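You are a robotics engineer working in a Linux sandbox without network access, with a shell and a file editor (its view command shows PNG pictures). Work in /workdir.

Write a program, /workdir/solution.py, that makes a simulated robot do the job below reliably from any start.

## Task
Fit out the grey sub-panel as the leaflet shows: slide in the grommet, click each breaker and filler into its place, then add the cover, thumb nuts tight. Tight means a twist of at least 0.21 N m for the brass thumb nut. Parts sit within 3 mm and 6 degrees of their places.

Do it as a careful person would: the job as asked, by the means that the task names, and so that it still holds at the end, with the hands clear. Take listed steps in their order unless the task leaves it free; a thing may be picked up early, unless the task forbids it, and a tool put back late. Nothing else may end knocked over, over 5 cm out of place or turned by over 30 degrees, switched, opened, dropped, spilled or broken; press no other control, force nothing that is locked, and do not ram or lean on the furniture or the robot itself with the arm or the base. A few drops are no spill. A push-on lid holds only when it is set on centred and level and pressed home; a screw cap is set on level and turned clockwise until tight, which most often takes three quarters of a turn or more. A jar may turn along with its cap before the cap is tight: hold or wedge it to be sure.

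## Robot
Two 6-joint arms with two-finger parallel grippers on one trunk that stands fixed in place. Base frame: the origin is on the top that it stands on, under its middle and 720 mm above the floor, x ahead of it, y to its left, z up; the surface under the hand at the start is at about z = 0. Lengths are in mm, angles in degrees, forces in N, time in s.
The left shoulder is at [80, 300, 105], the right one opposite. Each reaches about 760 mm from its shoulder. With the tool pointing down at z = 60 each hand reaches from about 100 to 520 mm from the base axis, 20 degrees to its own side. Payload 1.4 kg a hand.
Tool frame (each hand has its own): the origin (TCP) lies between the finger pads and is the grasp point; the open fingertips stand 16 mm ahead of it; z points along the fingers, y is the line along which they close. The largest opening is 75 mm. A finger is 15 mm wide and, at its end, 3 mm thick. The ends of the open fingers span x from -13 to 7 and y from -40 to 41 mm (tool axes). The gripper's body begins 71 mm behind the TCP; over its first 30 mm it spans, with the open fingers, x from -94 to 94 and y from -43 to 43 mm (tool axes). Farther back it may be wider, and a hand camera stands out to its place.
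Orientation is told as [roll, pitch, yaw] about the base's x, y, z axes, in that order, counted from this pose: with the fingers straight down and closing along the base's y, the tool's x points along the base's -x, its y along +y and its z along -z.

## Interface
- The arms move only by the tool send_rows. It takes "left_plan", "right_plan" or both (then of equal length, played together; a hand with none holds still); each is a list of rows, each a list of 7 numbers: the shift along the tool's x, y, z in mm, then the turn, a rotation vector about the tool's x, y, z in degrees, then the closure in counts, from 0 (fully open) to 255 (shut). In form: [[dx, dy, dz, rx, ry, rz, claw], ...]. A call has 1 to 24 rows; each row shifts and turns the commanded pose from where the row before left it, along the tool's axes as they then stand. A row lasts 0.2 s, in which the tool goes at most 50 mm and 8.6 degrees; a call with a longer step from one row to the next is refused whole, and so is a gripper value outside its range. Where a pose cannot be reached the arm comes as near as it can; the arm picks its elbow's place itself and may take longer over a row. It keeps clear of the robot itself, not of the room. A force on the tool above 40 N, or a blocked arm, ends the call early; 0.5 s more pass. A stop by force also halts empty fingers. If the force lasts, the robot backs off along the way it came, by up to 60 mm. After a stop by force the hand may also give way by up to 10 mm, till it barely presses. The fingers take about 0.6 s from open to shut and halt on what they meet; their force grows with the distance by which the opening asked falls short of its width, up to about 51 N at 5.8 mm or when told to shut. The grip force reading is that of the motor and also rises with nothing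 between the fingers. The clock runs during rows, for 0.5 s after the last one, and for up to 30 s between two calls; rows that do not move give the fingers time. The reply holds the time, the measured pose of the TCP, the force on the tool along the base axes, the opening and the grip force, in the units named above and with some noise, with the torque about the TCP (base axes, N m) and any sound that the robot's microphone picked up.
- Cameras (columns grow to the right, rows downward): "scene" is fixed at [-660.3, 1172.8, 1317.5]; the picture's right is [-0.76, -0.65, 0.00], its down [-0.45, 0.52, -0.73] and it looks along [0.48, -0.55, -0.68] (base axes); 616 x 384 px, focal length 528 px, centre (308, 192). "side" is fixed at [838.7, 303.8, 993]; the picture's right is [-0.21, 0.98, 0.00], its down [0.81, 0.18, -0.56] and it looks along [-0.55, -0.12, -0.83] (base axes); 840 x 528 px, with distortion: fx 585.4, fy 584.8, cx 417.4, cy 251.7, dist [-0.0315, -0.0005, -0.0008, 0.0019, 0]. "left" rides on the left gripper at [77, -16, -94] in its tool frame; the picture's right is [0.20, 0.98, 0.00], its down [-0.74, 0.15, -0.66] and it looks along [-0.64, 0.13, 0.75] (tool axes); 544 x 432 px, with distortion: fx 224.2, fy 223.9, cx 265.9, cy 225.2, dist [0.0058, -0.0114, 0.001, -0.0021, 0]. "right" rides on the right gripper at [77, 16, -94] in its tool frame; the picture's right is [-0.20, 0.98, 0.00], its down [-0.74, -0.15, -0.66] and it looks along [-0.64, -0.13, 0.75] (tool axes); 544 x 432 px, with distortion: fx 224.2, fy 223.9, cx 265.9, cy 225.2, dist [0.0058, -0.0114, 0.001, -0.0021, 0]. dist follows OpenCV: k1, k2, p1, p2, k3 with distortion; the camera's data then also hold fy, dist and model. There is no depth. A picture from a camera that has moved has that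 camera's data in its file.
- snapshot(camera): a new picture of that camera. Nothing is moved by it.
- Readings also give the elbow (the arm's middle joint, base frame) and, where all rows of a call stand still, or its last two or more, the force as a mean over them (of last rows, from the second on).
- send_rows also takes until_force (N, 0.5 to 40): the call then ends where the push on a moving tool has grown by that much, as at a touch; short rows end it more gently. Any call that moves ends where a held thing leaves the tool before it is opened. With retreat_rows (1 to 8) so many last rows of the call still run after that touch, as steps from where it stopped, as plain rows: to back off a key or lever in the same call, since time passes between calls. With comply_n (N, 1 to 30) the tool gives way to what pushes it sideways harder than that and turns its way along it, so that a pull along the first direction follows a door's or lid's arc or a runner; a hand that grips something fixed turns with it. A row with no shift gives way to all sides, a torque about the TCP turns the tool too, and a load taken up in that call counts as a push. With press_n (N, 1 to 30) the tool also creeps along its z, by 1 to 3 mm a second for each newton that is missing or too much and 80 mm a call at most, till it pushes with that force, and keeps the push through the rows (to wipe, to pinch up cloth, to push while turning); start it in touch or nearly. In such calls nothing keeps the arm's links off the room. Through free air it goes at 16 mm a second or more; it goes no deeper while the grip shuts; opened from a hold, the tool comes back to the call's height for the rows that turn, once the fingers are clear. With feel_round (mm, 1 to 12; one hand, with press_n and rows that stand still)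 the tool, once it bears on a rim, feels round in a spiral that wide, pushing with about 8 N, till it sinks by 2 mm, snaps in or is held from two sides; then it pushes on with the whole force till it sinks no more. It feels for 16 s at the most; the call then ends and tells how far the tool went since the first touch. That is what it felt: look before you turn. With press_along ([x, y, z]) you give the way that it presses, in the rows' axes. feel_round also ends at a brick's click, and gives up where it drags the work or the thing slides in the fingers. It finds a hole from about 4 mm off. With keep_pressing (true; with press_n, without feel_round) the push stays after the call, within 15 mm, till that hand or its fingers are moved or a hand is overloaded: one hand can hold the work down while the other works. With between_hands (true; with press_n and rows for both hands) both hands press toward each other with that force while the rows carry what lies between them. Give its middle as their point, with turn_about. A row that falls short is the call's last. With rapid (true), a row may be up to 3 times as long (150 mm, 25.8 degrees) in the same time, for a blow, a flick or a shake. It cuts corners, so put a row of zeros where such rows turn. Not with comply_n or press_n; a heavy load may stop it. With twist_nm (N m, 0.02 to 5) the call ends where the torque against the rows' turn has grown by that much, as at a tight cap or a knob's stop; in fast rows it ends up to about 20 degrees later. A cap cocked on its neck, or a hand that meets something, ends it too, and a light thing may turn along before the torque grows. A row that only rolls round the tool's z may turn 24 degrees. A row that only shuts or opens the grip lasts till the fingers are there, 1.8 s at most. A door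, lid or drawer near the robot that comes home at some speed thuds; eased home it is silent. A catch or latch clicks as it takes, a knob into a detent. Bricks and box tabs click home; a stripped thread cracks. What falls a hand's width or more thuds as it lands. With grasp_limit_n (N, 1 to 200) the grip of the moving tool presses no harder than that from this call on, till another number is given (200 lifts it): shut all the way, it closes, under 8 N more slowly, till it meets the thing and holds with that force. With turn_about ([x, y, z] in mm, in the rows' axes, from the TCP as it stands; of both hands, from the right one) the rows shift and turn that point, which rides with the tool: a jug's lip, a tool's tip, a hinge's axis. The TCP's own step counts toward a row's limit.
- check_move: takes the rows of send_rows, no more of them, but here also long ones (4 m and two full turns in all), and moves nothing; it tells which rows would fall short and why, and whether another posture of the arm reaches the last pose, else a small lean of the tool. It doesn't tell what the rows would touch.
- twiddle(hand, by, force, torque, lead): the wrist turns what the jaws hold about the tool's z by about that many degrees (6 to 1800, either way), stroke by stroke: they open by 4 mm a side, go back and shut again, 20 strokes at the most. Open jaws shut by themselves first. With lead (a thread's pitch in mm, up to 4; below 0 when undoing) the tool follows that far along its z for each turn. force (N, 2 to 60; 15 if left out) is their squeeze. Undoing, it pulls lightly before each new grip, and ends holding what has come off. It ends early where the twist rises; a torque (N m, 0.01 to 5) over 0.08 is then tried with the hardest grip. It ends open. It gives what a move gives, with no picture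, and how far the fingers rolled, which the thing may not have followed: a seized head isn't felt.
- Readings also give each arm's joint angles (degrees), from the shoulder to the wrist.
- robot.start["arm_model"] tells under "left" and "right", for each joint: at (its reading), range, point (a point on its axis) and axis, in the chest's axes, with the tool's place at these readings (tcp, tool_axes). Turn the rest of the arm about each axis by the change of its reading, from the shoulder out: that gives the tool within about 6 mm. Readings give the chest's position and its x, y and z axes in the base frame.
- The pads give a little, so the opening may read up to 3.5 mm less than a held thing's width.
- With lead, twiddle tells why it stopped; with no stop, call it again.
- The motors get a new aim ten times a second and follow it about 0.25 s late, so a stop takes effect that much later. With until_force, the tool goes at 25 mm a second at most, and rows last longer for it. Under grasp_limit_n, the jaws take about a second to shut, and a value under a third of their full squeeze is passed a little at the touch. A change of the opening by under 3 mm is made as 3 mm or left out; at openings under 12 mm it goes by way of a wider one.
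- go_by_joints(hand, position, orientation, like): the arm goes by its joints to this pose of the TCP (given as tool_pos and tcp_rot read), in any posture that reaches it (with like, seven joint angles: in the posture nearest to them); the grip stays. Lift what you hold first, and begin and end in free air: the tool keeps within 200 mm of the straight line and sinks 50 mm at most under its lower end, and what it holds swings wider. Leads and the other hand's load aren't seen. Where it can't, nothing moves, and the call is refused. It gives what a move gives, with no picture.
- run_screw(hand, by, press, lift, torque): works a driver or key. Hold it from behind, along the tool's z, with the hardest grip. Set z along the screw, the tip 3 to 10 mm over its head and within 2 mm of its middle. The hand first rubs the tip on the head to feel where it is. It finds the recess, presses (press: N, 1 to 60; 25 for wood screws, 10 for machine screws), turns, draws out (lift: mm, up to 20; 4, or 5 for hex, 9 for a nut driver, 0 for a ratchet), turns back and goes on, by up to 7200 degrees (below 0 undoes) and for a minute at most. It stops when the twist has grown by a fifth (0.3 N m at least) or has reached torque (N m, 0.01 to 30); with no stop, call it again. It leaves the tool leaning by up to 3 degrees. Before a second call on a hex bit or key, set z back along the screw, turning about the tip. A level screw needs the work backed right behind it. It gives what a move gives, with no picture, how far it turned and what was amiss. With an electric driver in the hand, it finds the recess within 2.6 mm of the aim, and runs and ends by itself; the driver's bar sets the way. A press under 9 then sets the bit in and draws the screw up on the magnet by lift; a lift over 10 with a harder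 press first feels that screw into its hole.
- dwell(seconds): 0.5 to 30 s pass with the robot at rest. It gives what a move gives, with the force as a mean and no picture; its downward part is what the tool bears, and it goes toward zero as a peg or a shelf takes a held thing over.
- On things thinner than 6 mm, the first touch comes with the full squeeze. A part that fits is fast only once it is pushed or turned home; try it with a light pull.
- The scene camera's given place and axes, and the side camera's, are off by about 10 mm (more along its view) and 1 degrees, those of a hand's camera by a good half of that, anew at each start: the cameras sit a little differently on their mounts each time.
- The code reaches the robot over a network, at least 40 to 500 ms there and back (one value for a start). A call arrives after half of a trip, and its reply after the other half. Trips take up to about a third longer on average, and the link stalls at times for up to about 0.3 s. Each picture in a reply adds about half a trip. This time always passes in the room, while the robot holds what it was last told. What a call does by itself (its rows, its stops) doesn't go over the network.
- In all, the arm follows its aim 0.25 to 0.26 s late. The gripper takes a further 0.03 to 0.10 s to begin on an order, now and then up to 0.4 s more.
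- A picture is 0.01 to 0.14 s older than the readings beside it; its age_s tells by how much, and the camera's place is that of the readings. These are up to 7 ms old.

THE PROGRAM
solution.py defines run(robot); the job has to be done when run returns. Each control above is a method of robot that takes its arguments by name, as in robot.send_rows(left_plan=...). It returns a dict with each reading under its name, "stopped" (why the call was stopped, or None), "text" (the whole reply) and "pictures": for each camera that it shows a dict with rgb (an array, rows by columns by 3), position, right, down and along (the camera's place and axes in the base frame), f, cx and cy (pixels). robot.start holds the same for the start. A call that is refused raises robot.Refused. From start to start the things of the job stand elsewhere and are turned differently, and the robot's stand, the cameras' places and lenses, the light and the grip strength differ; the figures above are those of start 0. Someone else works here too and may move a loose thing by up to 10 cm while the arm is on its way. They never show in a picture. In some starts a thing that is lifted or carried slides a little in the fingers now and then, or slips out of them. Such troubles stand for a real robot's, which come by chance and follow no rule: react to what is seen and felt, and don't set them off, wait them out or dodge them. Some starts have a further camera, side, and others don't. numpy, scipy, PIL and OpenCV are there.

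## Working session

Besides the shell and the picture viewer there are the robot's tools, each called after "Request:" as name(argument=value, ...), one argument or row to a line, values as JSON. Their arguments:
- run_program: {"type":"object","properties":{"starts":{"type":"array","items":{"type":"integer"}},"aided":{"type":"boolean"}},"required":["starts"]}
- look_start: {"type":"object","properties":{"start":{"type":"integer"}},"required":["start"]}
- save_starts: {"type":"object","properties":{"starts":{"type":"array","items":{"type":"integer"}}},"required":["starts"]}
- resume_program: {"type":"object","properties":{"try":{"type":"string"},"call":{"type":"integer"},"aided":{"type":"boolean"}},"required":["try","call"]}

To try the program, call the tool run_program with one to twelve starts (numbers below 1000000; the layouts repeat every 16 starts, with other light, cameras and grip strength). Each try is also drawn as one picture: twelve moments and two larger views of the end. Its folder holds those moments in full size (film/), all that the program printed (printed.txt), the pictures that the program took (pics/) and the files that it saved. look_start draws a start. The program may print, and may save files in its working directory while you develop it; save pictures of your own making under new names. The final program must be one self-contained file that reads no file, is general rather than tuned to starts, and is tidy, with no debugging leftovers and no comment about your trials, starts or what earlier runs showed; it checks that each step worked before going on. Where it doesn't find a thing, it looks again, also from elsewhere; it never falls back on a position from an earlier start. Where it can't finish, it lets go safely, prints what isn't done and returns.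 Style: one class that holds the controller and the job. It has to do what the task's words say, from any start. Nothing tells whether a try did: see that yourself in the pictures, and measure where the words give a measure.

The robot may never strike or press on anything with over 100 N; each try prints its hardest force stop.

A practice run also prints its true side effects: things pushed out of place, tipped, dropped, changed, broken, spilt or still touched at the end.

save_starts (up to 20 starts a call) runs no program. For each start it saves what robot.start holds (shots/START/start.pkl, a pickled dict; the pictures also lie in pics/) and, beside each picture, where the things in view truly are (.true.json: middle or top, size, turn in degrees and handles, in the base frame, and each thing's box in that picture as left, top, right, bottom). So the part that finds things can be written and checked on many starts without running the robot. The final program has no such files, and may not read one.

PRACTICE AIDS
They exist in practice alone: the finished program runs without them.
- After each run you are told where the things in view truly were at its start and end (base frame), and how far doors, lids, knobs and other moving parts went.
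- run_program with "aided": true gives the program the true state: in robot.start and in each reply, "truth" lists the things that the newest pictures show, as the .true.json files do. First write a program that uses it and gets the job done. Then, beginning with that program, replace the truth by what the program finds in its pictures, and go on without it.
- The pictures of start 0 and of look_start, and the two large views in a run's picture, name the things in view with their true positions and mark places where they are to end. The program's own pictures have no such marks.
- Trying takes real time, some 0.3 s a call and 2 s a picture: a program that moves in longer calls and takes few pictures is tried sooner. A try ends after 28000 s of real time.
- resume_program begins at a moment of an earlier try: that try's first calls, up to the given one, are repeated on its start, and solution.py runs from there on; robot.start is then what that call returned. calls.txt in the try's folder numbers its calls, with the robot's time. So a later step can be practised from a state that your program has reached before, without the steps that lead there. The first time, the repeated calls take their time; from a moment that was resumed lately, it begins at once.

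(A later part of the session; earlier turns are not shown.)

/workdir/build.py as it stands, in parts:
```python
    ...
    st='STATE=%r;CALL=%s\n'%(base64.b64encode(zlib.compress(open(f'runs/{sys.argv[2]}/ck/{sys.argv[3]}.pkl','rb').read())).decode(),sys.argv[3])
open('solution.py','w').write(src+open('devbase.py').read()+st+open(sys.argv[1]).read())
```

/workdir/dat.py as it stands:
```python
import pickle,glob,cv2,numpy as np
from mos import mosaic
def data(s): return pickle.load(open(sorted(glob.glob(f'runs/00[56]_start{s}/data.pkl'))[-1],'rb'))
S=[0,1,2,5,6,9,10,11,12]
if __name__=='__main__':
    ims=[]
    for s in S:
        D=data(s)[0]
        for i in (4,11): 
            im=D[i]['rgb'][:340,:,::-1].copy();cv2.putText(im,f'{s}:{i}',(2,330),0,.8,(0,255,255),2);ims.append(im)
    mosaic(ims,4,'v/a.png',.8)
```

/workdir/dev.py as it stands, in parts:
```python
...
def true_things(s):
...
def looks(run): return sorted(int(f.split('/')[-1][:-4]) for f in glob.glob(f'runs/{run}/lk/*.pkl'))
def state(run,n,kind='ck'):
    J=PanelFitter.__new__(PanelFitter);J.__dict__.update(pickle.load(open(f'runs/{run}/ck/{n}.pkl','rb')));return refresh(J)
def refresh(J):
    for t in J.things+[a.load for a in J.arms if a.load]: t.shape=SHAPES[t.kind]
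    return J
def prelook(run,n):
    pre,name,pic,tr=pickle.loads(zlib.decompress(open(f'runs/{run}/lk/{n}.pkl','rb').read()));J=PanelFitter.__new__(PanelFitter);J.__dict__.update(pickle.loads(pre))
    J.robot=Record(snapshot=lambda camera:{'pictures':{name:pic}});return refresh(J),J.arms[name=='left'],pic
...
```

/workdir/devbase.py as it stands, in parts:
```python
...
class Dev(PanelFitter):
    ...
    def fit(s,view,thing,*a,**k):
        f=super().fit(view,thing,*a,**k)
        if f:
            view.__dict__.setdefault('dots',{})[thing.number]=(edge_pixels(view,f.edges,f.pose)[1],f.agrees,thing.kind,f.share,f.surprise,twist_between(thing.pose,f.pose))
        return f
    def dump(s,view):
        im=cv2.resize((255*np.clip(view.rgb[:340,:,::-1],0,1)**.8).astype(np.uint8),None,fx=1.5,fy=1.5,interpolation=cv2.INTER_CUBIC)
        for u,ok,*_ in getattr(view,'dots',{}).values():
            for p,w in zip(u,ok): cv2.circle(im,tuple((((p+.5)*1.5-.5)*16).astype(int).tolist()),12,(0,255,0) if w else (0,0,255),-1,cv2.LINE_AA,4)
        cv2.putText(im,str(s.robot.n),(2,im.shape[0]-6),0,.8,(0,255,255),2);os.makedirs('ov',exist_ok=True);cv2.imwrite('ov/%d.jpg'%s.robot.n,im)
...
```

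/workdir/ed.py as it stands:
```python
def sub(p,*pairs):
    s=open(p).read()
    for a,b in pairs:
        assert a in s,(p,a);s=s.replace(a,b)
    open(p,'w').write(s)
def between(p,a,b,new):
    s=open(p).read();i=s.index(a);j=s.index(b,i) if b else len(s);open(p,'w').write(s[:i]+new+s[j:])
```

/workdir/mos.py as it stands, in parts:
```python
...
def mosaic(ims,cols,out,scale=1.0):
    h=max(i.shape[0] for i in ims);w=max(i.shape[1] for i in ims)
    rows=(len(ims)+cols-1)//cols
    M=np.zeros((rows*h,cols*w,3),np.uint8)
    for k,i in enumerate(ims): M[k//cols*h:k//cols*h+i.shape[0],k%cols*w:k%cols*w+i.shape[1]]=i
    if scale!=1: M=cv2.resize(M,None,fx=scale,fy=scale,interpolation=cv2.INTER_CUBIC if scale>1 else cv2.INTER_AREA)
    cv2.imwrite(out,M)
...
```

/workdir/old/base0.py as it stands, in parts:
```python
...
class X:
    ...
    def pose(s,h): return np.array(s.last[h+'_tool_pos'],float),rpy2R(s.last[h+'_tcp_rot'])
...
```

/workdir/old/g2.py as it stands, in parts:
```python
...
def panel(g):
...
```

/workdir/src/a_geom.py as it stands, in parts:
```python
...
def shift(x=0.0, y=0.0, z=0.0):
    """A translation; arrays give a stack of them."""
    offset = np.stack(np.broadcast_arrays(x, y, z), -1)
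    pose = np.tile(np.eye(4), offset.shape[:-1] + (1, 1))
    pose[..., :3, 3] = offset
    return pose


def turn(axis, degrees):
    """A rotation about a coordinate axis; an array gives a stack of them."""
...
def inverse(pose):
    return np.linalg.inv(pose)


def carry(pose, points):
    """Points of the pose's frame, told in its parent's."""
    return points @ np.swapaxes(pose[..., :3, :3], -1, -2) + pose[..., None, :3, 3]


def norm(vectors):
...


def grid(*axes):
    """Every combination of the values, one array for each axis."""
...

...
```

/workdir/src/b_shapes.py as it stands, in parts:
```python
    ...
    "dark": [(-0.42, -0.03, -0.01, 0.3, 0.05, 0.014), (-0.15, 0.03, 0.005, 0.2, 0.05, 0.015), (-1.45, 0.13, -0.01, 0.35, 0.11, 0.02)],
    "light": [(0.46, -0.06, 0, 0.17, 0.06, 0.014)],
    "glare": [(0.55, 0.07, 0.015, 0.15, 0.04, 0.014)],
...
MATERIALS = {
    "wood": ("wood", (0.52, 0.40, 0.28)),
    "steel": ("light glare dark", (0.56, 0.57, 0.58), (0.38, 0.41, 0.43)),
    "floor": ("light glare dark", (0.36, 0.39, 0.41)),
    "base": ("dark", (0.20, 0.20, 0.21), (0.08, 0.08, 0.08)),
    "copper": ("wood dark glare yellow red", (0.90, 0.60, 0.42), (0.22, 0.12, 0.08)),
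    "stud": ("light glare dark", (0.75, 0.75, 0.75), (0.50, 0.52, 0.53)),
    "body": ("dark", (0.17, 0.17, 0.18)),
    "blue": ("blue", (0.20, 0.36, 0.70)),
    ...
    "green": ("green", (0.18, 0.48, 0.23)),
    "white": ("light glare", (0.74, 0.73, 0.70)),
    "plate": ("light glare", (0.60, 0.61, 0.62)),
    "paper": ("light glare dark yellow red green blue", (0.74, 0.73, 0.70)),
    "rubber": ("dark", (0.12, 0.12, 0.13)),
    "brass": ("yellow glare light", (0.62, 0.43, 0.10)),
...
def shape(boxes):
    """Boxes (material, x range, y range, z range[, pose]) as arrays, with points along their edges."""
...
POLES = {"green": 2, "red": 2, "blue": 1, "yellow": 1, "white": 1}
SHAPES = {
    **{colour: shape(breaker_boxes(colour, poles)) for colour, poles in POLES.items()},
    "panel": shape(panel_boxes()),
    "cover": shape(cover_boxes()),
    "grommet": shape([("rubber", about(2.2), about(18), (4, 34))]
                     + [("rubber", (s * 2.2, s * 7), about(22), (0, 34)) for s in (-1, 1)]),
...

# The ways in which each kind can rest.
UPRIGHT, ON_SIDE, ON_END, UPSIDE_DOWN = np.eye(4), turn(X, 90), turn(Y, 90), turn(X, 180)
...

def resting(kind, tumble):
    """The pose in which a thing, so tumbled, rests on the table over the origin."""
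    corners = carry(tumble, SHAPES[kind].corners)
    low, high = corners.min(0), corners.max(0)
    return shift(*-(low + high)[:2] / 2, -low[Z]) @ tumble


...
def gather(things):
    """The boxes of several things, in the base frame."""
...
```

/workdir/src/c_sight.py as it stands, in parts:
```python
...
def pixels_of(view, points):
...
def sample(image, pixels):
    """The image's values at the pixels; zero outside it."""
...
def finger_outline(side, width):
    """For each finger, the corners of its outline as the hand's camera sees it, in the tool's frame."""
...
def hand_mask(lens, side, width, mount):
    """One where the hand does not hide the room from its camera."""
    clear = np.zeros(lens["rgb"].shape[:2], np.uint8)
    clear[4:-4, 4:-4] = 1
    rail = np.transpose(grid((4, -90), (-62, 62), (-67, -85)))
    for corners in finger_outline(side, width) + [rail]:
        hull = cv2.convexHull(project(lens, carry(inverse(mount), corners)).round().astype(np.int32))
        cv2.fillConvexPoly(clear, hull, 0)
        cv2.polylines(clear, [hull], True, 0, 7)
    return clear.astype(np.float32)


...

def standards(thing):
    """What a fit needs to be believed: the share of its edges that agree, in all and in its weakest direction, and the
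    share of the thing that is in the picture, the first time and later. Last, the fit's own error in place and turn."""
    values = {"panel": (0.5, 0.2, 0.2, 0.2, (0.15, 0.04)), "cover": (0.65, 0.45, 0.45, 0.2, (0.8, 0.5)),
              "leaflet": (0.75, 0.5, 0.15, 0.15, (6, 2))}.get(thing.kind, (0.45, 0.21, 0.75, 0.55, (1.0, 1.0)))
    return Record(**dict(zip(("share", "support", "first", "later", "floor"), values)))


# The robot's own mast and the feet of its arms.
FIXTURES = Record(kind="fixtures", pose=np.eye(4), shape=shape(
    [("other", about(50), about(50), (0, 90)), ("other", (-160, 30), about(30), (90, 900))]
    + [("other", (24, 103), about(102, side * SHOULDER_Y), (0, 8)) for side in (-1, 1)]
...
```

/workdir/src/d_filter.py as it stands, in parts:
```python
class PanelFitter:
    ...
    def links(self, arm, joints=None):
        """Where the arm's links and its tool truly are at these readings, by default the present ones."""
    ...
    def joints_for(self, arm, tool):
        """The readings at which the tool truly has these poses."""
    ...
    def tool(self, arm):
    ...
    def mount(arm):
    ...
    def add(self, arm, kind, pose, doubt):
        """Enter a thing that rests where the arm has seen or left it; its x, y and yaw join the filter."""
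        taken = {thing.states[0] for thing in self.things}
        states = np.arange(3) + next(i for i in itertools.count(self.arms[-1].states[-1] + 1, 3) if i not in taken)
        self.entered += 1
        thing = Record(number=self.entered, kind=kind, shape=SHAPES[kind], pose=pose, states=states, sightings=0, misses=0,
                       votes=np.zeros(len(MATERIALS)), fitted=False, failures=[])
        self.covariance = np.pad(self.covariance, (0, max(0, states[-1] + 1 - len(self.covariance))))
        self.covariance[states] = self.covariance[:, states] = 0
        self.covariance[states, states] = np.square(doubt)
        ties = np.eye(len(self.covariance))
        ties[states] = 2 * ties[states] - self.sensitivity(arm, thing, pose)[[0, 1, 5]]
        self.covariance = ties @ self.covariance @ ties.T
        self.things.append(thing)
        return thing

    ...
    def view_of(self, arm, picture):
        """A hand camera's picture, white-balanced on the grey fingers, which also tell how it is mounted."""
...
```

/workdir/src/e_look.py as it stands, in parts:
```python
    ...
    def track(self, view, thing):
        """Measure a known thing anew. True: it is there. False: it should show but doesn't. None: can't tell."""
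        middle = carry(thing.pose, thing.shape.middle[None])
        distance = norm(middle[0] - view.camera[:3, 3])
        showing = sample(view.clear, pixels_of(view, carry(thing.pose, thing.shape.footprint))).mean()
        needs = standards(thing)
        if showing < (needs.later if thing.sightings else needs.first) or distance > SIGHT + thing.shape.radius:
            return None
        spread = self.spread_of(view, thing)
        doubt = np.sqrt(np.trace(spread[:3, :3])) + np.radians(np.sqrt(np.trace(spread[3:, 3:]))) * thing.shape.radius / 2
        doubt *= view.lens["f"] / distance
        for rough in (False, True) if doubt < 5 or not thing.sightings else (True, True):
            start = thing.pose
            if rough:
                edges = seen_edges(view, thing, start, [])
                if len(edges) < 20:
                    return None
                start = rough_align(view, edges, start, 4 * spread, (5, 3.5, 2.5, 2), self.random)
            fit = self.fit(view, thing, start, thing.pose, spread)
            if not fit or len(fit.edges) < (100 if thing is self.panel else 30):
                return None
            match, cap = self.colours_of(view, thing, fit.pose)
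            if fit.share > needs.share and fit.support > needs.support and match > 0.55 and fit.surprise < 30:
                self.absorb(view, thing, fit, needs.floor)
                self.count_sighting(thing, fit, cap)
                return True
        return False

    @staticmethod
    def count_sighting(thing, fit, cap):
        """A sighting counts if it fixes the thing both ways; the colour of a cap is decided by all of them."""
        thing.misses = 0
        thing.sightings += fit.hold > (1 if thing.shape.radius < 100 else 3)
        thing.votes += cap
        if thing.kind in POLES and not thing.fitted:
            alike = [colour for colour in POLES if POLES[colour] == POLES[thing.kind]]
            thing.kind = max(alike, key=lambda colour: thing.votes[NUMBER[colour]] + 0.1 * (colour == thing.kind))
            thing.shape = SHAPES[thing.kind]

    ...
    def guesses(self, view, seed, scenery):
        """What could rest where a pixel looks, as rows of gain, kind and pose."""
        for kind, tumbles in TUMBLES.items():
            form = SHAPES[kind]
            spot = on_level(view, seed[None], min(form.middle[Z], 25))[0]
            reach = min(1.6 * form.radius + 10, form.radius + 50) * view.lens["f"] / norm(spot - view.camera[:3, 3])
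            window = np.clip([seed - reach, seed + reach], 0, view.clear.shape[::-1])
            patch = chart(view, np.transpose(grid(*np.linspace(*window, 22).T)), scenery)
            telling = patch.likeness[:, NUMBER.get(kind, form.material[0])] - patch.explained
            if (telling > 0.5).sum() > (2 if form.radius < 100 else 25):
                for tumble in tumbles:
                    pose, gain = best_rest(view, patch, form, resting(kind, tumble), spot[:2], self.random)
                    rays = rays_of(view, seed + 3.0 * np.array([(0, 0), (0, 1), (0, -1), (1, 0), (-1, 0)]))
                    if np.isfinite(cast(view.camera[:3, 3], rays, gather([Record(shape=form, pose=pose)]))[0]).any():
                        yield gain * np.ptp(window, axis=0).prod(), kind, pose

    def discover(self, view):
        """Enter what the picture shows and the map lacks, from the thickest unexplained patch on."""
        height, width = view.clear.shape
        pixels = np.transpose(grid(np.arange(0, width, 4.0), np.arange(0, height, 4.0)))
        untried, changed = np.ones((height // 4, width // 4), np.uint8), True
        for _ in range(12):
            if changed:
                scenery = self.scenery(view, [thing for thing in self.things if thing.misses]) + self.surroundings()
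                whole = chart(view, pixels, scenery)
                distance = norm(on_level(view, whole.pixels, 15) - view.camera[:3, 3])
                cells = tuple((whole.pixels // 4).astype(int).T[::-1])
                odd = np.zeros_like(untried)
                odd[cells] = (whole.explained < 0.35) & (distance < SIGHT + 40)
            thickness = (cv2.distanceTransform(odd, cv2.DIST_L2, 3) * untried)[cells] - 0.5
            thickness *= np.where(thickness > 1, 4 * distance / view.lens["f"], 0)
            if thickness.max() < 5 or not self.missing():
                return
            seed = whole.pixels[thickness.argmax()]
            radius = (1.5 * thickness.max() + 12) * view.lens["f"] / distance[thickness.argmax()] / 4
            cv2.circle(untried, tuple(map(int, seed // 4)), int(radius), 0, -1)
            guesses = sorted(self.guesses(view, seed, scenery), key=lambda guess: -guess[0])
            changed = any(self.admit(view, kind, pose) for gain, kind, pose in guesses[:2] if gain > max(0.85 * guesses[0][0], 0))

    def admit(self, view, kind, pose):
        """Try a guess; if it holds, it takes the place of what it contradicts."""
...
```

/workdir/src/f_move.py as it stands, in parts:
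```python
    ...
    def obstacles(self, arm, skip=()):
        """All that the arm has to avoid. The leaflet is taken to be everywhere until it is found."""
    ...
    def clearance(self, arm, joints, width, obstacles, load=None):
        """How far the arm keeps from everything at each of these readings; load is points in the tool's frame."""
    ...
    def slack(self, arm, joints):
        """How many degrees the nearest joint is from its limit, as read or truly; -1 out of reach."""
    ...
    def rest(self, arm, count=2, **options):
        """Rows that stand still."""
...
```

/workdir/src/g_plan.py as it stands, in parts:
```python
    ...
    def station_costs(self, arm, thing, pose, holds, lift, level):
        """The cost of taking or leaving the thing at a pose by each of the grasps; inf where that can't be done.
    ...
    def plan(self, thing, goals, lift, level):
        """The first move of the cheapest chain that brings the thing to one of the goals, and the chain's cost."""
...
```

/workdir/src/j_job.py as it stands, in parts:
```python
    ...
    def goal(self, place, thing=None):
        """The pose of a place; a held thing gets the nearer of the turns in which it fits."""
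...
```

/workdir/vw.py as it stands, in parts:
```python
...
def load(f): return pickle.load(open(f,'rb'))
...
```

```bash
cd /workdir; cat runs/015_start10/log.txt | cut -c1-220
```

```text
[1.1, -0.8, 100.7] [-0.14, 0.44, -0.01] [1.1, -0.6, 0.2] 26.9 [] [(68.0, -164.0)]
[1.1, -0.7, 98.9] [-0.21, 0.4, 0.01] [0.5, 0.9, 0.8] 26.9 [] [(68.0, -166.0)]
[1.1, -0.7, 96.8] [-0.15, 0.46, 0.05] [1.2, 0.6, -0.6] 26.9 [] [(68.0, -168.0)]
[1.1, -0.6, 94.7] [-0.12, 0.36, 0.02] [0.5, 0.6, -0.5] 26.9 [] [(68.0, -170.0)]
[1.2, -0.7, 93.1] [-0.12, 0.33, 0.02] [0.4, -0.4, 0.5] 26.9 [] [(68.0, -172.0)]
[1.2, -0.7, 90.8] [-0.06, -0.01, 0.01] [-0.6, 0.3, -0.2] 26.9 [] [(68.0, -174.0)]
[1.2, -0.6, 89.1] [-0.04, -0.15, 0.07] [-0.2, 0.2, -0.5] 26.9 [] [(68.0, -176.0)]
[1.2, -0.6, 87.6] [0.01, -0.07, 0.13] [-0.7, 0.0, 0.5] 26.9 [] [(68.0, -177.0)]
[1.2, -0.6, 85.5] [-0.01, 0.08, 0.1] [-0.4, 0.9, -0.2] 26.9 [] [(68.0, -179.0)]
[1.2, -0.5, 83.7] [0.0, 0.07, 0.13] [-0.1, -0.3, -0.2] 26.9 [] [(68.0, 179.0)]
[1.3, -0.5, 82.1] [-0.08, 0.18, 0.2] [0.4, 0.6, -0.2] 26.9 [] [(68.0, 177.0)]
[1.4, -0.4, 80.3] [-0.06, -0.06, 0.23] [-0.8, -0.7, -0.4] 26.9 [] [(68.0, 176.0)]
[1.5, -0.3, 78.3] [0.0, -0.01, 0.29] [-1.2, -0.3, -0.3] 26.5 [] [(68.0, 175.0)]
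[1.2, -0.3, 76.3] [-0.02, 0.42, 0.21] [0.9, 0.5, 1.4] 26.5 [] [(68.0, 175.0)]
[1.2, -0.5, 73.8] [-0.04, 0.32, 0.14] [1.0, 0.6, 0.9] 26.2 [] [(68.0, 175.0)]
[1.4, -0.3, 72.4] [-0.06, 0.31, 0.21] [-0.2, 0.7, 0.0] 26.2 [] [(68.0, 175.0)]
[1.5, -0.5, 70.7] [-0.02, 0.34, 0.24] [0.7, -0.4, 1.0] 26.2 [] [(68.0, 175.0)]
[1.5, -0.4, 68.9] [-0.07, -0.03, 0.32] [-0.6, 1.2, 0.3] 26.2 [] [(68.0, 173.0)]
[1.3, -0.3, 67.1] [0.02, 0.38, 0.3] [1.5, 0.3, 0.8] 26.2 [] [(68.0, 172.0)]
[1.4, -0.2, 62.5] [-0.02, 0.31, 0.4] [1.4, 0.9, 1.4] 26.2 [] [(68.0, 168.0)]
[1.5, -0.1, 58.3] [-0.12, -0.15, 0.53] [-0.3, 1.3, 0.4] 26.2 [] [(68.0, 165.0)]
[1.5, 0.2, 53.8] [0.05, 0.03, 0.64] [0.0, -1.3, -0.6] 26.2 [] [(68.0, 162.0)]
[1.4, 0.2, 49.3] [0.08, 0.14, 0.68] [0.0, 0.8, 0.4] 26.2 [] [(68.0, 158.0)]
[1.4, 0.4, 43.7] [-0.08, -0.02, 0.63] [0.9, 0.6, 1.2] 26.9 [] [(68.0, 158.0)]
[1.2, 0.7, 38.1] [0.13, 0.17, 0.49] [0.1, 0.4, 0.5] 26.9 [] [(68.0, 157.0)]
[1.3, 0.7, 31.6] [0.17, 0.19, 0.26] [2.3, 0.2, 2.1] 26.9 [] [(68.0, 157.0)]
[1.2, 0.6, 26.0] [0.18, 0.16, 0.14] [0.9, 0.1, 1.5] 26.2 [] [(68.0, 157.0)]
[1.1, 0.6, 22.0] [-0.1, -0.03, 0.37] [-0.2, 0.5, 0.0] 26.2 [] [(68.0, 157.0)]
[1.0, 0.8, 18.6] [0.24, -0.03, 0.58] [0.1, -0.2, -0.7] 26.2 [] [(68.0, 156.0)]
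```

```bash
cd /workdir; cat t13.py; cat truth.py | head -30; ls shots | tr '\n' ' '
```

```text
from dev import *
D=data(0)[0]
PP={}
for s in S: PP[s]=pickle.load(open(f'cal{s}.pkl','rb'))[1][0][1]
PP[4]=shift(290,-65)
for s,xy in [(2,(374,201)),(4,(159,-288)),(4,(436,-71)),(5,(168,-404)),(6,(436,-53)),(9,(62,67)),(9,(341,-435)),(9,(143,-279)),(11,(147,299)),(12,(149,-210))]:
    J=PanelFitter(fake(D));J.panel=J.add('panel',PP[s])
    for k,P in true_things(s):
        if k=='leaflet' or norm(carry(P,SHAPES[k].middle[None])[0,:2]-xy)<5: t=J.add(k,P);T=t if k!='leaflet' else globals().get('T')
    H=[h for h in GRASPS[T.kind] if (T.pose@h.tool)[2,2]<-.65];o=[]
    for arm in J.arms:
        tools=T.pose@np.array([h.tool for h in H]);q=J.joints_for(arm,tools);sl=J.slack(arm,q);ok=np.flatnonzero(sl>1)
        if not len(ok): continue
        w=np.array([H[i].opening for i in ok]);obs=J.obstacles(arm,skip=[T]+J.arms)
        c=np.array([J.clearance(arm,q[ok],w,ob) for ob in [[]]+[[x] for x in obs]]);cs=J.station_costs(arm,T,T.pose,[H[i] for i in ok],35,0)
        for i in np.argsort(-c.min(0))[:3]: o.append('%s t%d w%d room %.1f by %s c%.0f'%(arm.name[0],H[ok[i]].tilt,H[ok[i]].width,c[:,i].min(),(['self']+[getattr(x,'kind','wall') for x in obs])[c[:,i].argmin()],cs[i]))
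    print(s,T.kind,xy,PP[s][:2,3].round(),len(H),o)
import json,pickle
def truth(i):
    T={}
    for c in ['scene','side','left','right']:
        try:
          for t in json.load(open(f'shots/{i}/pics/000_{c}.true.json'))['things']:
            T[(t['name'],tuple(t['centre']))]=t
        except FileNotFoundError: pass
    return [t for k,t in sorted(T.items())]
0 1 10 11 12 13 14 15 2 3 4 5 6 7 8 9 
```

```bash
cd /workdir; python3 - <<'E'
from ed import *
sub('src/b_shapes.py',
('''    "light": [(0.46''','''    "sheen": [(0.22, 0.03, 0.005, 0.14, 0.035, 0.012)],
    "light": [(0.46'''),
('''"body": ("dark",''','''"body": ("dark sheen",'''),
('''"steel": ("light glare dark",''','''"steel": ("light glare sheen dark",'''),
('''"floor": ("light glare dark",''','''"floor": ("light glare sheen dark",'''),
('''"stud": ("light glare dark",''','''"stud": ("light glare sheen dark",'''),
('''"white": ("light glare",''','''"white": ("light glare sheen",'''),
('''"plate": ("light glare",''','''"plate": ("light glare sheen",'''),
('''"paper": ("light glare dark''','''"paper": ("light glare sheen dark'''),
('''"rubber": ("dark",''','''"rubber": ("dark sheen",'''),
('''"base": ("dark",''','''"base": ("dark sheen",'''),
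)
between('src/c_sight.py','def standards','# The robot\'s own mast','''def standards(thing):
    """What a fit needs to be believed: the share of its edges that agree, in all and in its weakest direction, and the
    share of the thing that is in the picture; more is asked the first time. Last, a fit's own error in place and turn."""
    first, later, floor = {"panel": ((0.5, 0.2, 0.2), (0.5, 0.2, 0.2), (0.15, 0.04)),
                           "cover": ((0.65, 0.45, 0.45), (0.52, 0.38, 0.2), (0.8, 0.5)),
                           "leaflet": ((0.75, 0.5, 0.15), (0.65, 0.4, 0.15), (6, 2)),
                           }.get(thing.kind, ((0.45, 0.21, 0.75), (0.45, 0.21, 0.55), (1.0, 1.0)))
    return Record(**dict(zip(("share", "support", "showing"), later if thing.sightings else first)), floor=floor)


''')
sub('src/c_sight.py',('''    rail = np.transpose(grid((4, -90), (-62, 62), (-67, -85)))
    for corners in finger_outline(side, width) + [rail]:''','''    rail = np.transpose(grid((4, -90), (-62, 62), (-67, -85)))
    carriages = [np.transpose(grid((7, -30), sign * (width / 2 + np.array([-2, 26])), (-64, -75))) for sign in (-1, 1)]
    for corners in finger_outline(side, width) + carriages + [rail]:'''))
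sub('src/e_look.py',('if showing < (needs.later if thing.sightings else needs.first) or','if showing < needs.showing or'),
('self.count_sighting(thing, fit, cap)','self.count_sighting(view, thing, fit, cap)'),
('''    def count_sighting(thing, fit, cap):
        """A sighting counts if it fixes the thing both ways; the colour of a cap is decided by all of them."""
        thing.misses = 0
        thing.sightings += fit.hold > (1 if thing.shape.radius < 100 else 3)
''','''    def count_sighting(view, thing, fit, cap):
        """A sighting counts if it is from a new place and fixes the thing both ways. All of them decide a cap's colour."""
        thing.misses = 0
        if fit.hold > (1 if thing.shape.radius < 100 else 3) and norm(view.camera[:3, 3] - thing.seen_from) > 40:
            thing.sightings, thing.seen_from = thing.sightings + 1, view.camera[:3, 3]
'''),
('''                for tumble in tumbles:
''','''                for tumble, odds in tumbles:
'''),
('''                        yield gain * np.ptp(window, axis=0).prod(), kind, pose
''','''                        yield Record(gain=gain * np.ptp(window, axis=0).prod(), odds=odds, kind=kind, shape=form, pose=pose)
'''),
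('"""What could rest where a pixel looks, as rows of gain, kind and pose."""','"""What could rest where a pixel looks, and how much of the picture each guess explains."""'),
('''            guesses = sorted(self.guesses(view, seed, scenery), key=lambda guess: -guess[0])
            changed = any(self.admit(view, kind, pose) for gain, kind, pose in guesses[:2] if gain > max(0.85 * guesses[0][0], 0))
''','''            guesses = self.shortlist(view, list(self.guesses(view, seed, scenery)))
            changed = any(self.admit(view, guess.kind, guess.pose) for guess in guesses)
'''),
('''    def discover(self, view):''','''    def shortlist(self, view, guesses):
        """The two best guesses, by their colours, their edges and the odds of resting so."""
        most = max([guess.gain for guess in guesses], default=0)
        guesses = [guess for guess in guesses if guess.gain > 0.8 * most]
        for guess in guesses:
            fit = len(guesses) > 1 and self.fit(view, guess, guess.pose, guess.pose, np.diag(np.square([4, 4, 1, 1, 1, 7])))
            guess.merit = guess.gain / most + (fit.share if fit else 0) + 0.15 * guess.odds
        return sorted(guesses, key=lambda guess: -guess.merit)[:2]

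    def discover(self, view):'''))
sub('src/d_filter.py',('votes=np.zeros(len(MATERIALS)), fitted=False','seen_from=np.zeros(3), votes=np.zeros(len(MATERIALS)), fitted=False'))
between('src/b_shapes.py','# The ways in which each kind can rest.','def resting','''# The ways in which each kind can rest, and whether they are usual.
UPRIGHT, ON_SIDE, ON_END, UPSIDE_DOWN = np.eye(4), turn(X, 90), turn(Y, 90), turn(X, 180)
TUMBLES = {**{colour: [(UPRIGHT, 1), (ON_SIDE, 1), (ON_END, 0)] for colour in POLES},
           "white": [(UPRIGHT, 1), (ON_SIDE, 1), (ON_END, 0), (UPSIDE_DOWN, 0)], "grommet": [(UPRIGHT, 1), (ON_END, 0)],
           "nut": [(UPRIGHT, 1), (ON_SIDE, 0), (UPSIDE_DOWN, 0)], "cover": [(UPRIGHT, 1)], "leaflet": [(UPRIGHT, 1)]}


''')
sub('src/e_look.py',('for tumble, odds in tumbles','for tumble, usual in tumbles'),('odds=odds','usual=usual'),('0.15 * guess.odds','0.15 * guess.usual'),('their edges and the odds of resting so','their edges and how usual they are'))
sub('devbase.py',("        if f:\n            view.__dict__","        if f and hasattr(thing,'number'):\n            view.__dict__"))
sub('dev.py',("t.shape=SHAPES[t.kind]\n","t.shape=SHAPES[t.kind];t.__dict__.setdefault('seen_from',np.zeros(3))\n"))
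E
cat t30.py; cat t27.py | head -30; cat t28.py | head
```

```text
from dev import *
ims=[]
for a in sys.argv[1:]:
    run,n=a.split(':');J,arm,pic=prelook(run,int(n)) if run>'011' else (None,)*3
    if J is None:
        pre,name,pic,tr=pickle.loads(zlib.decompress(open(f'runs/{run}/lk/{n}.pkl','rb').read()));J=PanelFitter.__new__(PanelFitter);J.__dict__.update(pickle.loads(pre));arm=J.arms[name=='left']
    v=J.view_of(arm,pic);im=drawfit(v,[],rows=432,text=a);c,_=cv2.findContours(v.clear.astype(np.uint8),cv2.RETR_LIST,1);cv2.drawContours(im,c,-1,(0,0,255));ims.append(im[130:])
mosaic(ims,3,'v/a.png')
from dev import *
J,arm,pic=prelook('011_start14',53);v=J.view_of(arm,pic);print(arm.name,v.camera[:3,3],[a.joints for a in J.arms])
px=np.array([[100.,100],[150,170],[60,40]]);print(on_level(v,px,0))
for t in J.scenery(v)+J.surroundings():
    d=cast(v.camera[:3,3],rays_of(v,px),gather([t]))[0]
    if np.isfinite(d).any(): print(getattr(t,'kind','box'),d)
for n,p in ((57,(60,220)),(57,(140,60)),(99,(175,135)),(99,(40,280)),(57,(470,70))):
    J,arm,pic=prelook('011_start14',n);v=J.view_of(arm,pic);c=v.colour[p[1]-3:p[1]+4,p[0]-3:p[0]+4].mean((0,1));print(n,p,np.log((c[0]+.03)/(v.brightness+.03)),c[1:]/(c[0]+.05),arm.grey/arm.grey.mean())
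from dev import *
A=np.load('pix2.npy');names=list(MATERIALS);kinds=list(SHAPES)
L,o1,o2=A[:,:3].T;a=o1/(L+.05);b=o2/(L+.05);L0=A[:,3];a0=A[:,4]/(L0+.05);l=np.log((L+.03)/(L0+.03))
exec('def plot'+open('t18.py').read().split('def plot')[1].split('l=np.log')[0]);ims=[]
for t in np.unique(A[:,8]):
    w=A[:,8]==t;p=plot(a,l,w&(A[:,6]==0),(-.25,.5),(-1.6,.9),'%d a0 %.2f'%(t-200,np.median(a0[w])));q=plot(a,l,w&(A[:,6]==6),(-.25,.5),(-1.6,.9),'');p[...,2]=q[...,2];ims.append(p)
mosaic(ims,6,'v/a.png')
```

```bash
cd /workdir; cat > t31.py <<'E'
from dev import *
def surveyed(s):
    d=sorted(glob.glob(f'runs/011_start{s}/ck/*.pkl'),key=lambda f:int(f.split('/')[-1][:-4]))
    J=state(f'011_start{s}',d[-1].split('/')[-1][:-4]);J.things=[J.panel]
    P=J.panel.pose
    for k,T in true_things(s):
        if T[1,3]>P[1,3]-700 and k!='leaflet': t=J.add(J.arms[0],k,T,(1,1,1));t.sightings=3
    t=J.add(J.arms[0],'leaflet',shift(522,P[1,3]),(1,1,1));t.sightings=3
    return J
if __name__=='__main__':
  for s in map(int,sys.argv[1:]):
    J=surveyed(s);o=[]
    for t in J.things[1:-1]:
        pl=[p for p in PLACES if p.kind==t.kind][0];t0=time.time();m=J.plan(t,J.goal(pl),pl.lift,pl.level)
        o.append('%s:%s'%(t.kind[:3],'%.0f'%m.cost if m else 'NONE%s'%carry(t.pose,t.shape.middle[None])[0,:2].round()))
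    print(s,len(J.things),J.panel.pose[:2,3].round(),' '.join(o),'%.1fs'%(time.time()-t0),flush=True)
E
export OMP_NUM_THREADS=1 OPENBLAS_NUM_THREADS=1; python3 t31.py 1 2 3 4 5 6 > o1.txt & python3 t31.py 7 8 9 11 13 14 > o2.txt; wait; cat o1.txt o2.txt
```

```text
1 16 [ 295. -162.] gro:13 blu:25 blu:27 blu:27 nut:18 nut:8 gre:29 cov:12 red:19 whi:25 whi:27 yel:27 yel:28 yel:27 1.2s
2 16 [297. 346.] gro:18 blu:29 blu:12 blu:27 nut:18 nut:17 gre:26 cov:8 red:26 whi:26 whi:27 yel:19 yel:20 yel:27 0.8s
3 16 [291. 145.] gro:9 blu:31 blu:41 blu:33 nut:8 nut:9 gre:25 cov:8 red:28 whi:28 whi:20 yel:27 yel:29 yel:27 0.9s
4 16 [305. -67.] gro:11 blu:NONE[ 159. -288.] blu:28 blu:27 nut:9 nut:9 gre:19 cov:11 red:26 whi:17 whi:NONE[436. -71.] yel:26 yel:27 yel:29 0.6s
5 16 [ 294. -258.] gro:19 blu:19 blu:28 blu:22 nut:8 nut:18 gre:22 cov:8 red:32 whi:25 whi:27 yel:25 yel:29 yel:28 1.1s
6 16 [293.  45.] gro:9 blu:21 blu:29 blu:19 nut:9 nut:8 gre:31 cov:8 red:27 whi:18 whi:25 yel:29 yel:28 yel:28 0.8s
7 16 [296. 134.] gro:14 blu:28 blu:NONE[ 161. -313.] blu:30 nut:9 nut:18 gre:22 cov:8 red:26 whi:26 whi:19 yel:29 yel:29 yel:26 0.9s
8 16 [308. 135.] gro:10 blu:27 blu:25 blu:29 nut:9 nut:8 gre:27 cov:8 red:31 whi:29 whi:23 yel:28 yel:19 yel:31 1.4s
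9 16 [ 279. -266.] gro:NONE[62. 67.] blu:25 blu:26 blu:27 nut:18 nut:17 gre:26 cov:8 red:20 whi:25 whi:32 yel:27 yel:NONE[ 143. -279.] yel:29 1.0s
11 16 [ 288. -261.] gro:19 blu:25 blu:27 blu:33 nut:NONE[147. 299.] nut:18 gre:26 cov:8 red:8 whi:16 whi:27 yel:18 yel:29 yel:19 1.4s
13 16 [285. 142.] gro:10 blu:19 blu:29 blu:26 nut:8 nut:9 gre:28 cov:8 red:28 whi:27 whi:30 yel:29 yel:25 yel:19 0.6s
14 16 [286. 137.] gro:19 blu:18 blu:31 blu:21 nut:9 nut:18 gre:29 cov:8 red:18 whi:21 whi:20 yel:25 yel:26 yel:30 1.3s
```

```bash
cd /workdir; cat > t32.py <<'E'
from t31 import *
for s,xy in [(4,(159,-288)),(4,(436,-71)),(7,(161,-313)),(9,(62,67)),(9,(143,-279)),(11,(147,299))]:
    J=surveyed(s);T=min(J.things,key=lambda t:norm(carry(t.pose,t.shape.middle[None])[0,:2]-xy))
    H=[h for h in GRASPS[T.kind] if (T.pose@h.tool)[2,2]<-.45];print(s,T.kind,xy,len(H),'long axis',T.pose[:2,0])
    for arm in J.arms:
        tools=T.pose@np.array([h.tool for h in H]);q=J.joints_for(arm,tools);sl=J.slack(arm,q);ok=np.flatnonzero(sl>1)
        if not len(ok): continue
        w=np.array([H[i].opening for i in ok]);obs=J.obstacles(None,skip=[T])
        c=np.array([J.clearance(arm,q[ok],w,ob) for ob in [[]]+[[x] for x in obs]]);cs=J.station_costs(arm,T,T.pose,[H[i] for i in ok],35,0)
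        for i in np.argsort(-c.min(0))[:3]: print('   %s t%d w%d room %.1f by %s c%.0f'%(arm.name[0],H[ok[i]].tilt,H[ok[i]].width,c[:,i].min(),(['self']+[getattr(x,'kind','wall') for x in obs])[c[:,i].argmin()],cs[i]),q[ok[i]].round(),tools[ok[i],:3,2])
E
export OMP_NUM_THREADS=1 OPENBLAS_NUM_THREADS=1; python3 t32.py
```

```text
4 blue (159, -288) 32 long axis [ 0.98 -0.17]
   r t105 w58 room -4.4 by fixtures cinf [ 43. -16.  57. -29.  -9.  37.] [-0.04 -0.25 -0.97]
   r t140 w61 room -8.5 by green cinf [ -2.  21.  37. -17.   5.  -6.] [-0.63  0.11 -0.77]
   r t120 w58 room -13.8 by panel cinf [ 50.   1.  52. -26. -14.  27.] [-0.09 -0.49 -0.87]
   l t135 w58 room -7.4 by fixtures cinf [-76.  46. -18. -67. -13. -16.] [-0.12 -0.7  -0.71]
   l t120 w58 room -13.0 by fixtures cinf [-78.  66. -61. -28.  -8. -18.] [-0.09 -0.49 -0.87]
4 white (436, -71) 32 long axis [-0.5   0.87]
   r t180 w54 room 3.1 by panel cinf [ 39.  42. -19. -22.   1.  82.] [ 0.  0. -1.]
   r t180 w54 room 3.1 by panel cinf [ 39.  42. -19. -22.   1.  82.] [ 0.  0. -1.]
   r t160 w54 room -0.9 by panel cinf [ 46.  47. -23. -19. -19.  74.] [ 0.17 -0.3  -0.94]
   l t160 w54 room -5.3 by panel cinf [-43.  54. -41. -28.  -2. -14.] [ 0.17 -0.3  -0.94]
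   l t120 w58 room -9.1 by panel cinf [-58.  64. -49. -11.  34. -91.] [ 0.43  0.25 -0.87]
   l t135 w58 room -10.3 by panel cinf [-54.  62. -50. -12.  48.  84.] [ 0.61  0.35 -0.71]
7 blue (161, -313) 32 long axis [-0.03  1.  ]
   r t140 w61 room -1.7 by fixtures cinf [-55.  10.  51. -28.  20. -27.] [-0.02  0.64 -0.77]
   r t42 w58 room -3.3 by self cinf [ -1.  29.  33. -16.  -2.   2.] [-0.74 -0.03 -0.67]
   r t45 w58 room -5.6 by self cinf [ -1.  26.  34. -18.  -2.   2.] [-0.71 -0.02 -0.71]
   l t140 w61 room -10.0 by fixtures cinf [-77.  58. -42. -54.  -7.  -5.] [ 0.02 -0.64 -0.77]
9 grommet (62, 67) 28 long axis [-0.97 -0.24]
   r t20 w44 room 11.2 by self c0 [ 76.  35.  -6. -24.  19. -63.] [-0.33 -0.08 -0.94]
   r t0 w44 room 4.6 by fixtures c2 [ 84.  26.   3. -33.   1. -72.] [ 0.  0. -1.]
   r t20 w44 room -15.1 by fixtures cinf [ 87.  26.   2. -26.  20. 105.] [-0.33 -0.08 -0.94]
   l t45 w44 room 11.1 by self cinf [ -65.    0.   41.  -31.  -44. -104.] [-0.69 -0.17 -0.71]
   l t45 w44 room 9.9 by cover c0 [-51.  17.  41. -35. -39.  58.] [-0.69 -0.17 -0.71]
   l t20 w44 room -15.1 by fixtures cinf [-83.  -7.  41. -38. -19. -80.] [-0.33 -0.08 -0.94]
9 yellow (143, -279) 50 long axis [-1.   -0.09]
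   r t45 w24 room -13.4 by self cinf [  9.  22.  37. -16.   2.  -6.] [-0.7  -0.06 -0.71]
   r t42 w58 room -15.6 by self cinf [ 68.   7.  51. -23. -18.  19.] [ 0.06 -0.67 -0.74]
   r t30 w58 room -16.2 by fixtures cinf [ 64.  -7.  55. -25. -15.  26.] [ 0.04 -0.5  -0.87]
   l t60 w58 room -21.6 by fixtures cinf [ -80.   35.    8. -105.   -3.    0.] [ 0.08 -0.86 -0.5 ]
   l t48 w58 room -26.1 by fixtures cinf [-80.  39.  -8. -80.  -2.  -1.] [ 0.06 -0.74 -0.67]
   l t42 w58 room -26.1 by fixtures cinf [-80.  44. -19. -68.  -2.  -1.] [ 0.06 -0.67 -0.74]
11 nut (147, 299) 60 long axis [-0.89 -0.45]
   r t35 w28 room -22.8 by fixtures cinf [ 81.  58. -47. -49.   4.   2.] [ 0.03  0.57 -0.82]
   r t35 w28 room -41.5 by fixtures cinf [ 84.  63. -56. -41. -15. -25.] [ 0.31  0.48 -0.82]
   l t35 w28 room -11.4 by self cinf [ 16.  12.  44. -22.  -7.   7.] [-0.51 -0.26 -0.82]
   l t35 w28 room -13.1 by self cinf [-59.  -2.  59. -27.  17. -31.] [ 0.03  0.57 -0.82]
   l t20 w28 room -15.3 by wall cinf [ 30. -10.  55. -28.  -9.  24.] [-0.19 -0.29 -0.94]
```

View /workdir/shots/9/pics/000_scene.png

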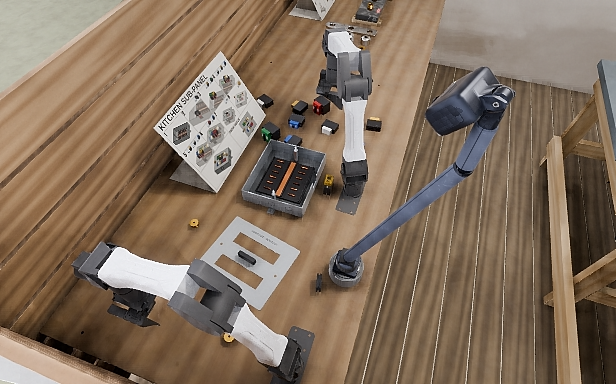

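```bash
cd /workdir; cat > t33.py <<'E'
from dev import *
out=[]
for run in sorted(glob.glob('runs/011_*')):
    run=run[5:]
    for n in looks(run):
        J,arm,pic=prelook(run,n)
        if arm.panel_looks<5: continue
        cam=J.tool(arm)@J.mount(arm);v=Record(lens=pic,camera=cam);m=hand_mask(pic,arm.side,75,J.mount(arm))
        for side in(-1,1):
            P=np.array([[60,300*side,z] for z in (0,80,160.)]);loc=carry(inverse(cam),P)
            if (loc[:,2]>50).all() and (sample(m,pixels_of(v,P))>.5).all(): out.append((norm(loc[1]),run,n,side,side==arm.side,cam[:3,3].round()))
out.sort(key=lambda o:o[0]);pickle.dump(out,open('bases.pkl','wb'))
for o in out[:12]+[o for o in out if not o[4]][:8]: print(o)
E
export OMP_NUM_THREADS=1 OPENBLAS_NUM_THREADS=1; python3 t33.py
```

```text
(np.float64(211.41697985779894), '011_start4', 114, 1, False, array([152., 253., 264.]))
(np.float64(242.21277742922734), '011_start4', 91, -1, False, array([ 110., -145.,  259.]))
(np.float64(265.1490586736812), '011_start5', 97, 1, True, array([ 44., 106., 260.]))
(np.float64(272.56085689257026), '011_start8', 59, 1, False, array([ 65., 110., 276.]))
(np.float64(275.8663934552665), '011_start2', 58, -1, False, array([ 117., -117.,  278.]))
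(np.float64(277.81782565824057), '011_start6', 69, -1, False, array([ -1., -85., 245.]))
(np.float64(312.4023009994484), '011_start5', 70, -1, False, array([ 78., -41., 254.]))
(np.float64(317.3096557999433), '011_start7', 43, -1, False, array([161., -27., 206.]))
(np.float64(426.2256948016409), '011_start9', 35, -1, False, array([247.,  38., 261.]))
(np.float64(460.65453969014095), '011_start8', 39, -1, False, array([346.,  39., 205.]))
(np.float64(507.22404971941256), '011_start14', 17, 1, False, array([342., -85., 251.]))
(np.float64(521.4514499763391), '011_start7', 69, 1, False, array([ 226., -170.,  234.]))
(np.float64(211.41697985779894), '011_start4', 114, 1, False, array([152., 253., 264.]))
(np.float64(242.21277742922734), '011_start4', 91, -1, False, array([ 110., -145.,  259.]))
(np.float64(272.56085689257026), '011_start8', 59, 1, False, array([ 65., 110., 276.]))
(np.float64(275.8663934552665), '011_start2', 58, -1, False, array([ 117., -117.,  278.]))
(np.float64(277.81782565824057), '011_start6', 69, -1, False, array([ -1., -85., 245.]))
(np.float64(312.4023009994484), '011_start5', 70, -1, False, array([ 78., -41., 254.]))
(np.float64(317.3096557999433), '011_start7', 43, -1, False, array([161., -27., 206.]))
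(np.float64(426.2256948016409), '011_start9', 35, -1, False, array([247.,  38., 261.]))
```

```bash
cd /workdir; cat > t34.py <<'E'
from dev import *
def wire(im,v,fr,half,col,z,off):
    for F,h in zip(fr,half):
        c=np.array(list(itertools.product((-1,1),repeat=3)))*h;u=(pixels_of(v,carry(F,c))+.5)*z-off
        for i in range(8):
            for j in range(i):
                if bin(i^j).count('1')==1: cv2.line(im,tuple(u[i].astype(int).tolist()),tuple(u[j].astype(int).tolist()),col,1,cv2.LINE_AA)
if __name__=='__main__':
  out=pickle.load(open('bases.pkl','rb'));ims=[]
  for d,run,n,side,own,_ in [out[i] for i in (0,1,3,4,6,7)]:
    J,arm,pic=prelook(run,n);v=J.view_of(arm,pic);z=2.2
    im=cv2.resize((255*np.clip(v.rgb[:,:,::-1],0,1)**.55).astype(np.uint8),None,fx=z,fy=z,interpolation=cv2.INTER_CUBIC)
    o=J.arms[side>0];g=gather([FIXTURES]);wire(im,v,g.frames[2:],g.half[2:],(0,255,0),z,0)
    L=J.links(o);wire(im,v,[L[1]@shift(z=132)],np.array([[30,30,132.]]),(0,255,255),z,0)
    c=((pixels_of(v,np.array([[60,300*side,70.]]))[0])*z).astype(int);h=230;im=cv2.copyMakeBorder(im,h,h,h,h,0);im=im[c[1]:c[1]+2*h,c[0]:c[0]+2*h].copy();cv2.putText(im,'%s %d j1 %.0f'%(run,n,o.joints[0]),(2,14),0,.5,(0,255,255));ims.append(im)
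  mosaic(ims,3,'v/a.png')
E
export OMP_NUM_THREADS=1 OPENBLAS_NUM_THREADS=1; python3 t34.py
```

```text
(no output)
```

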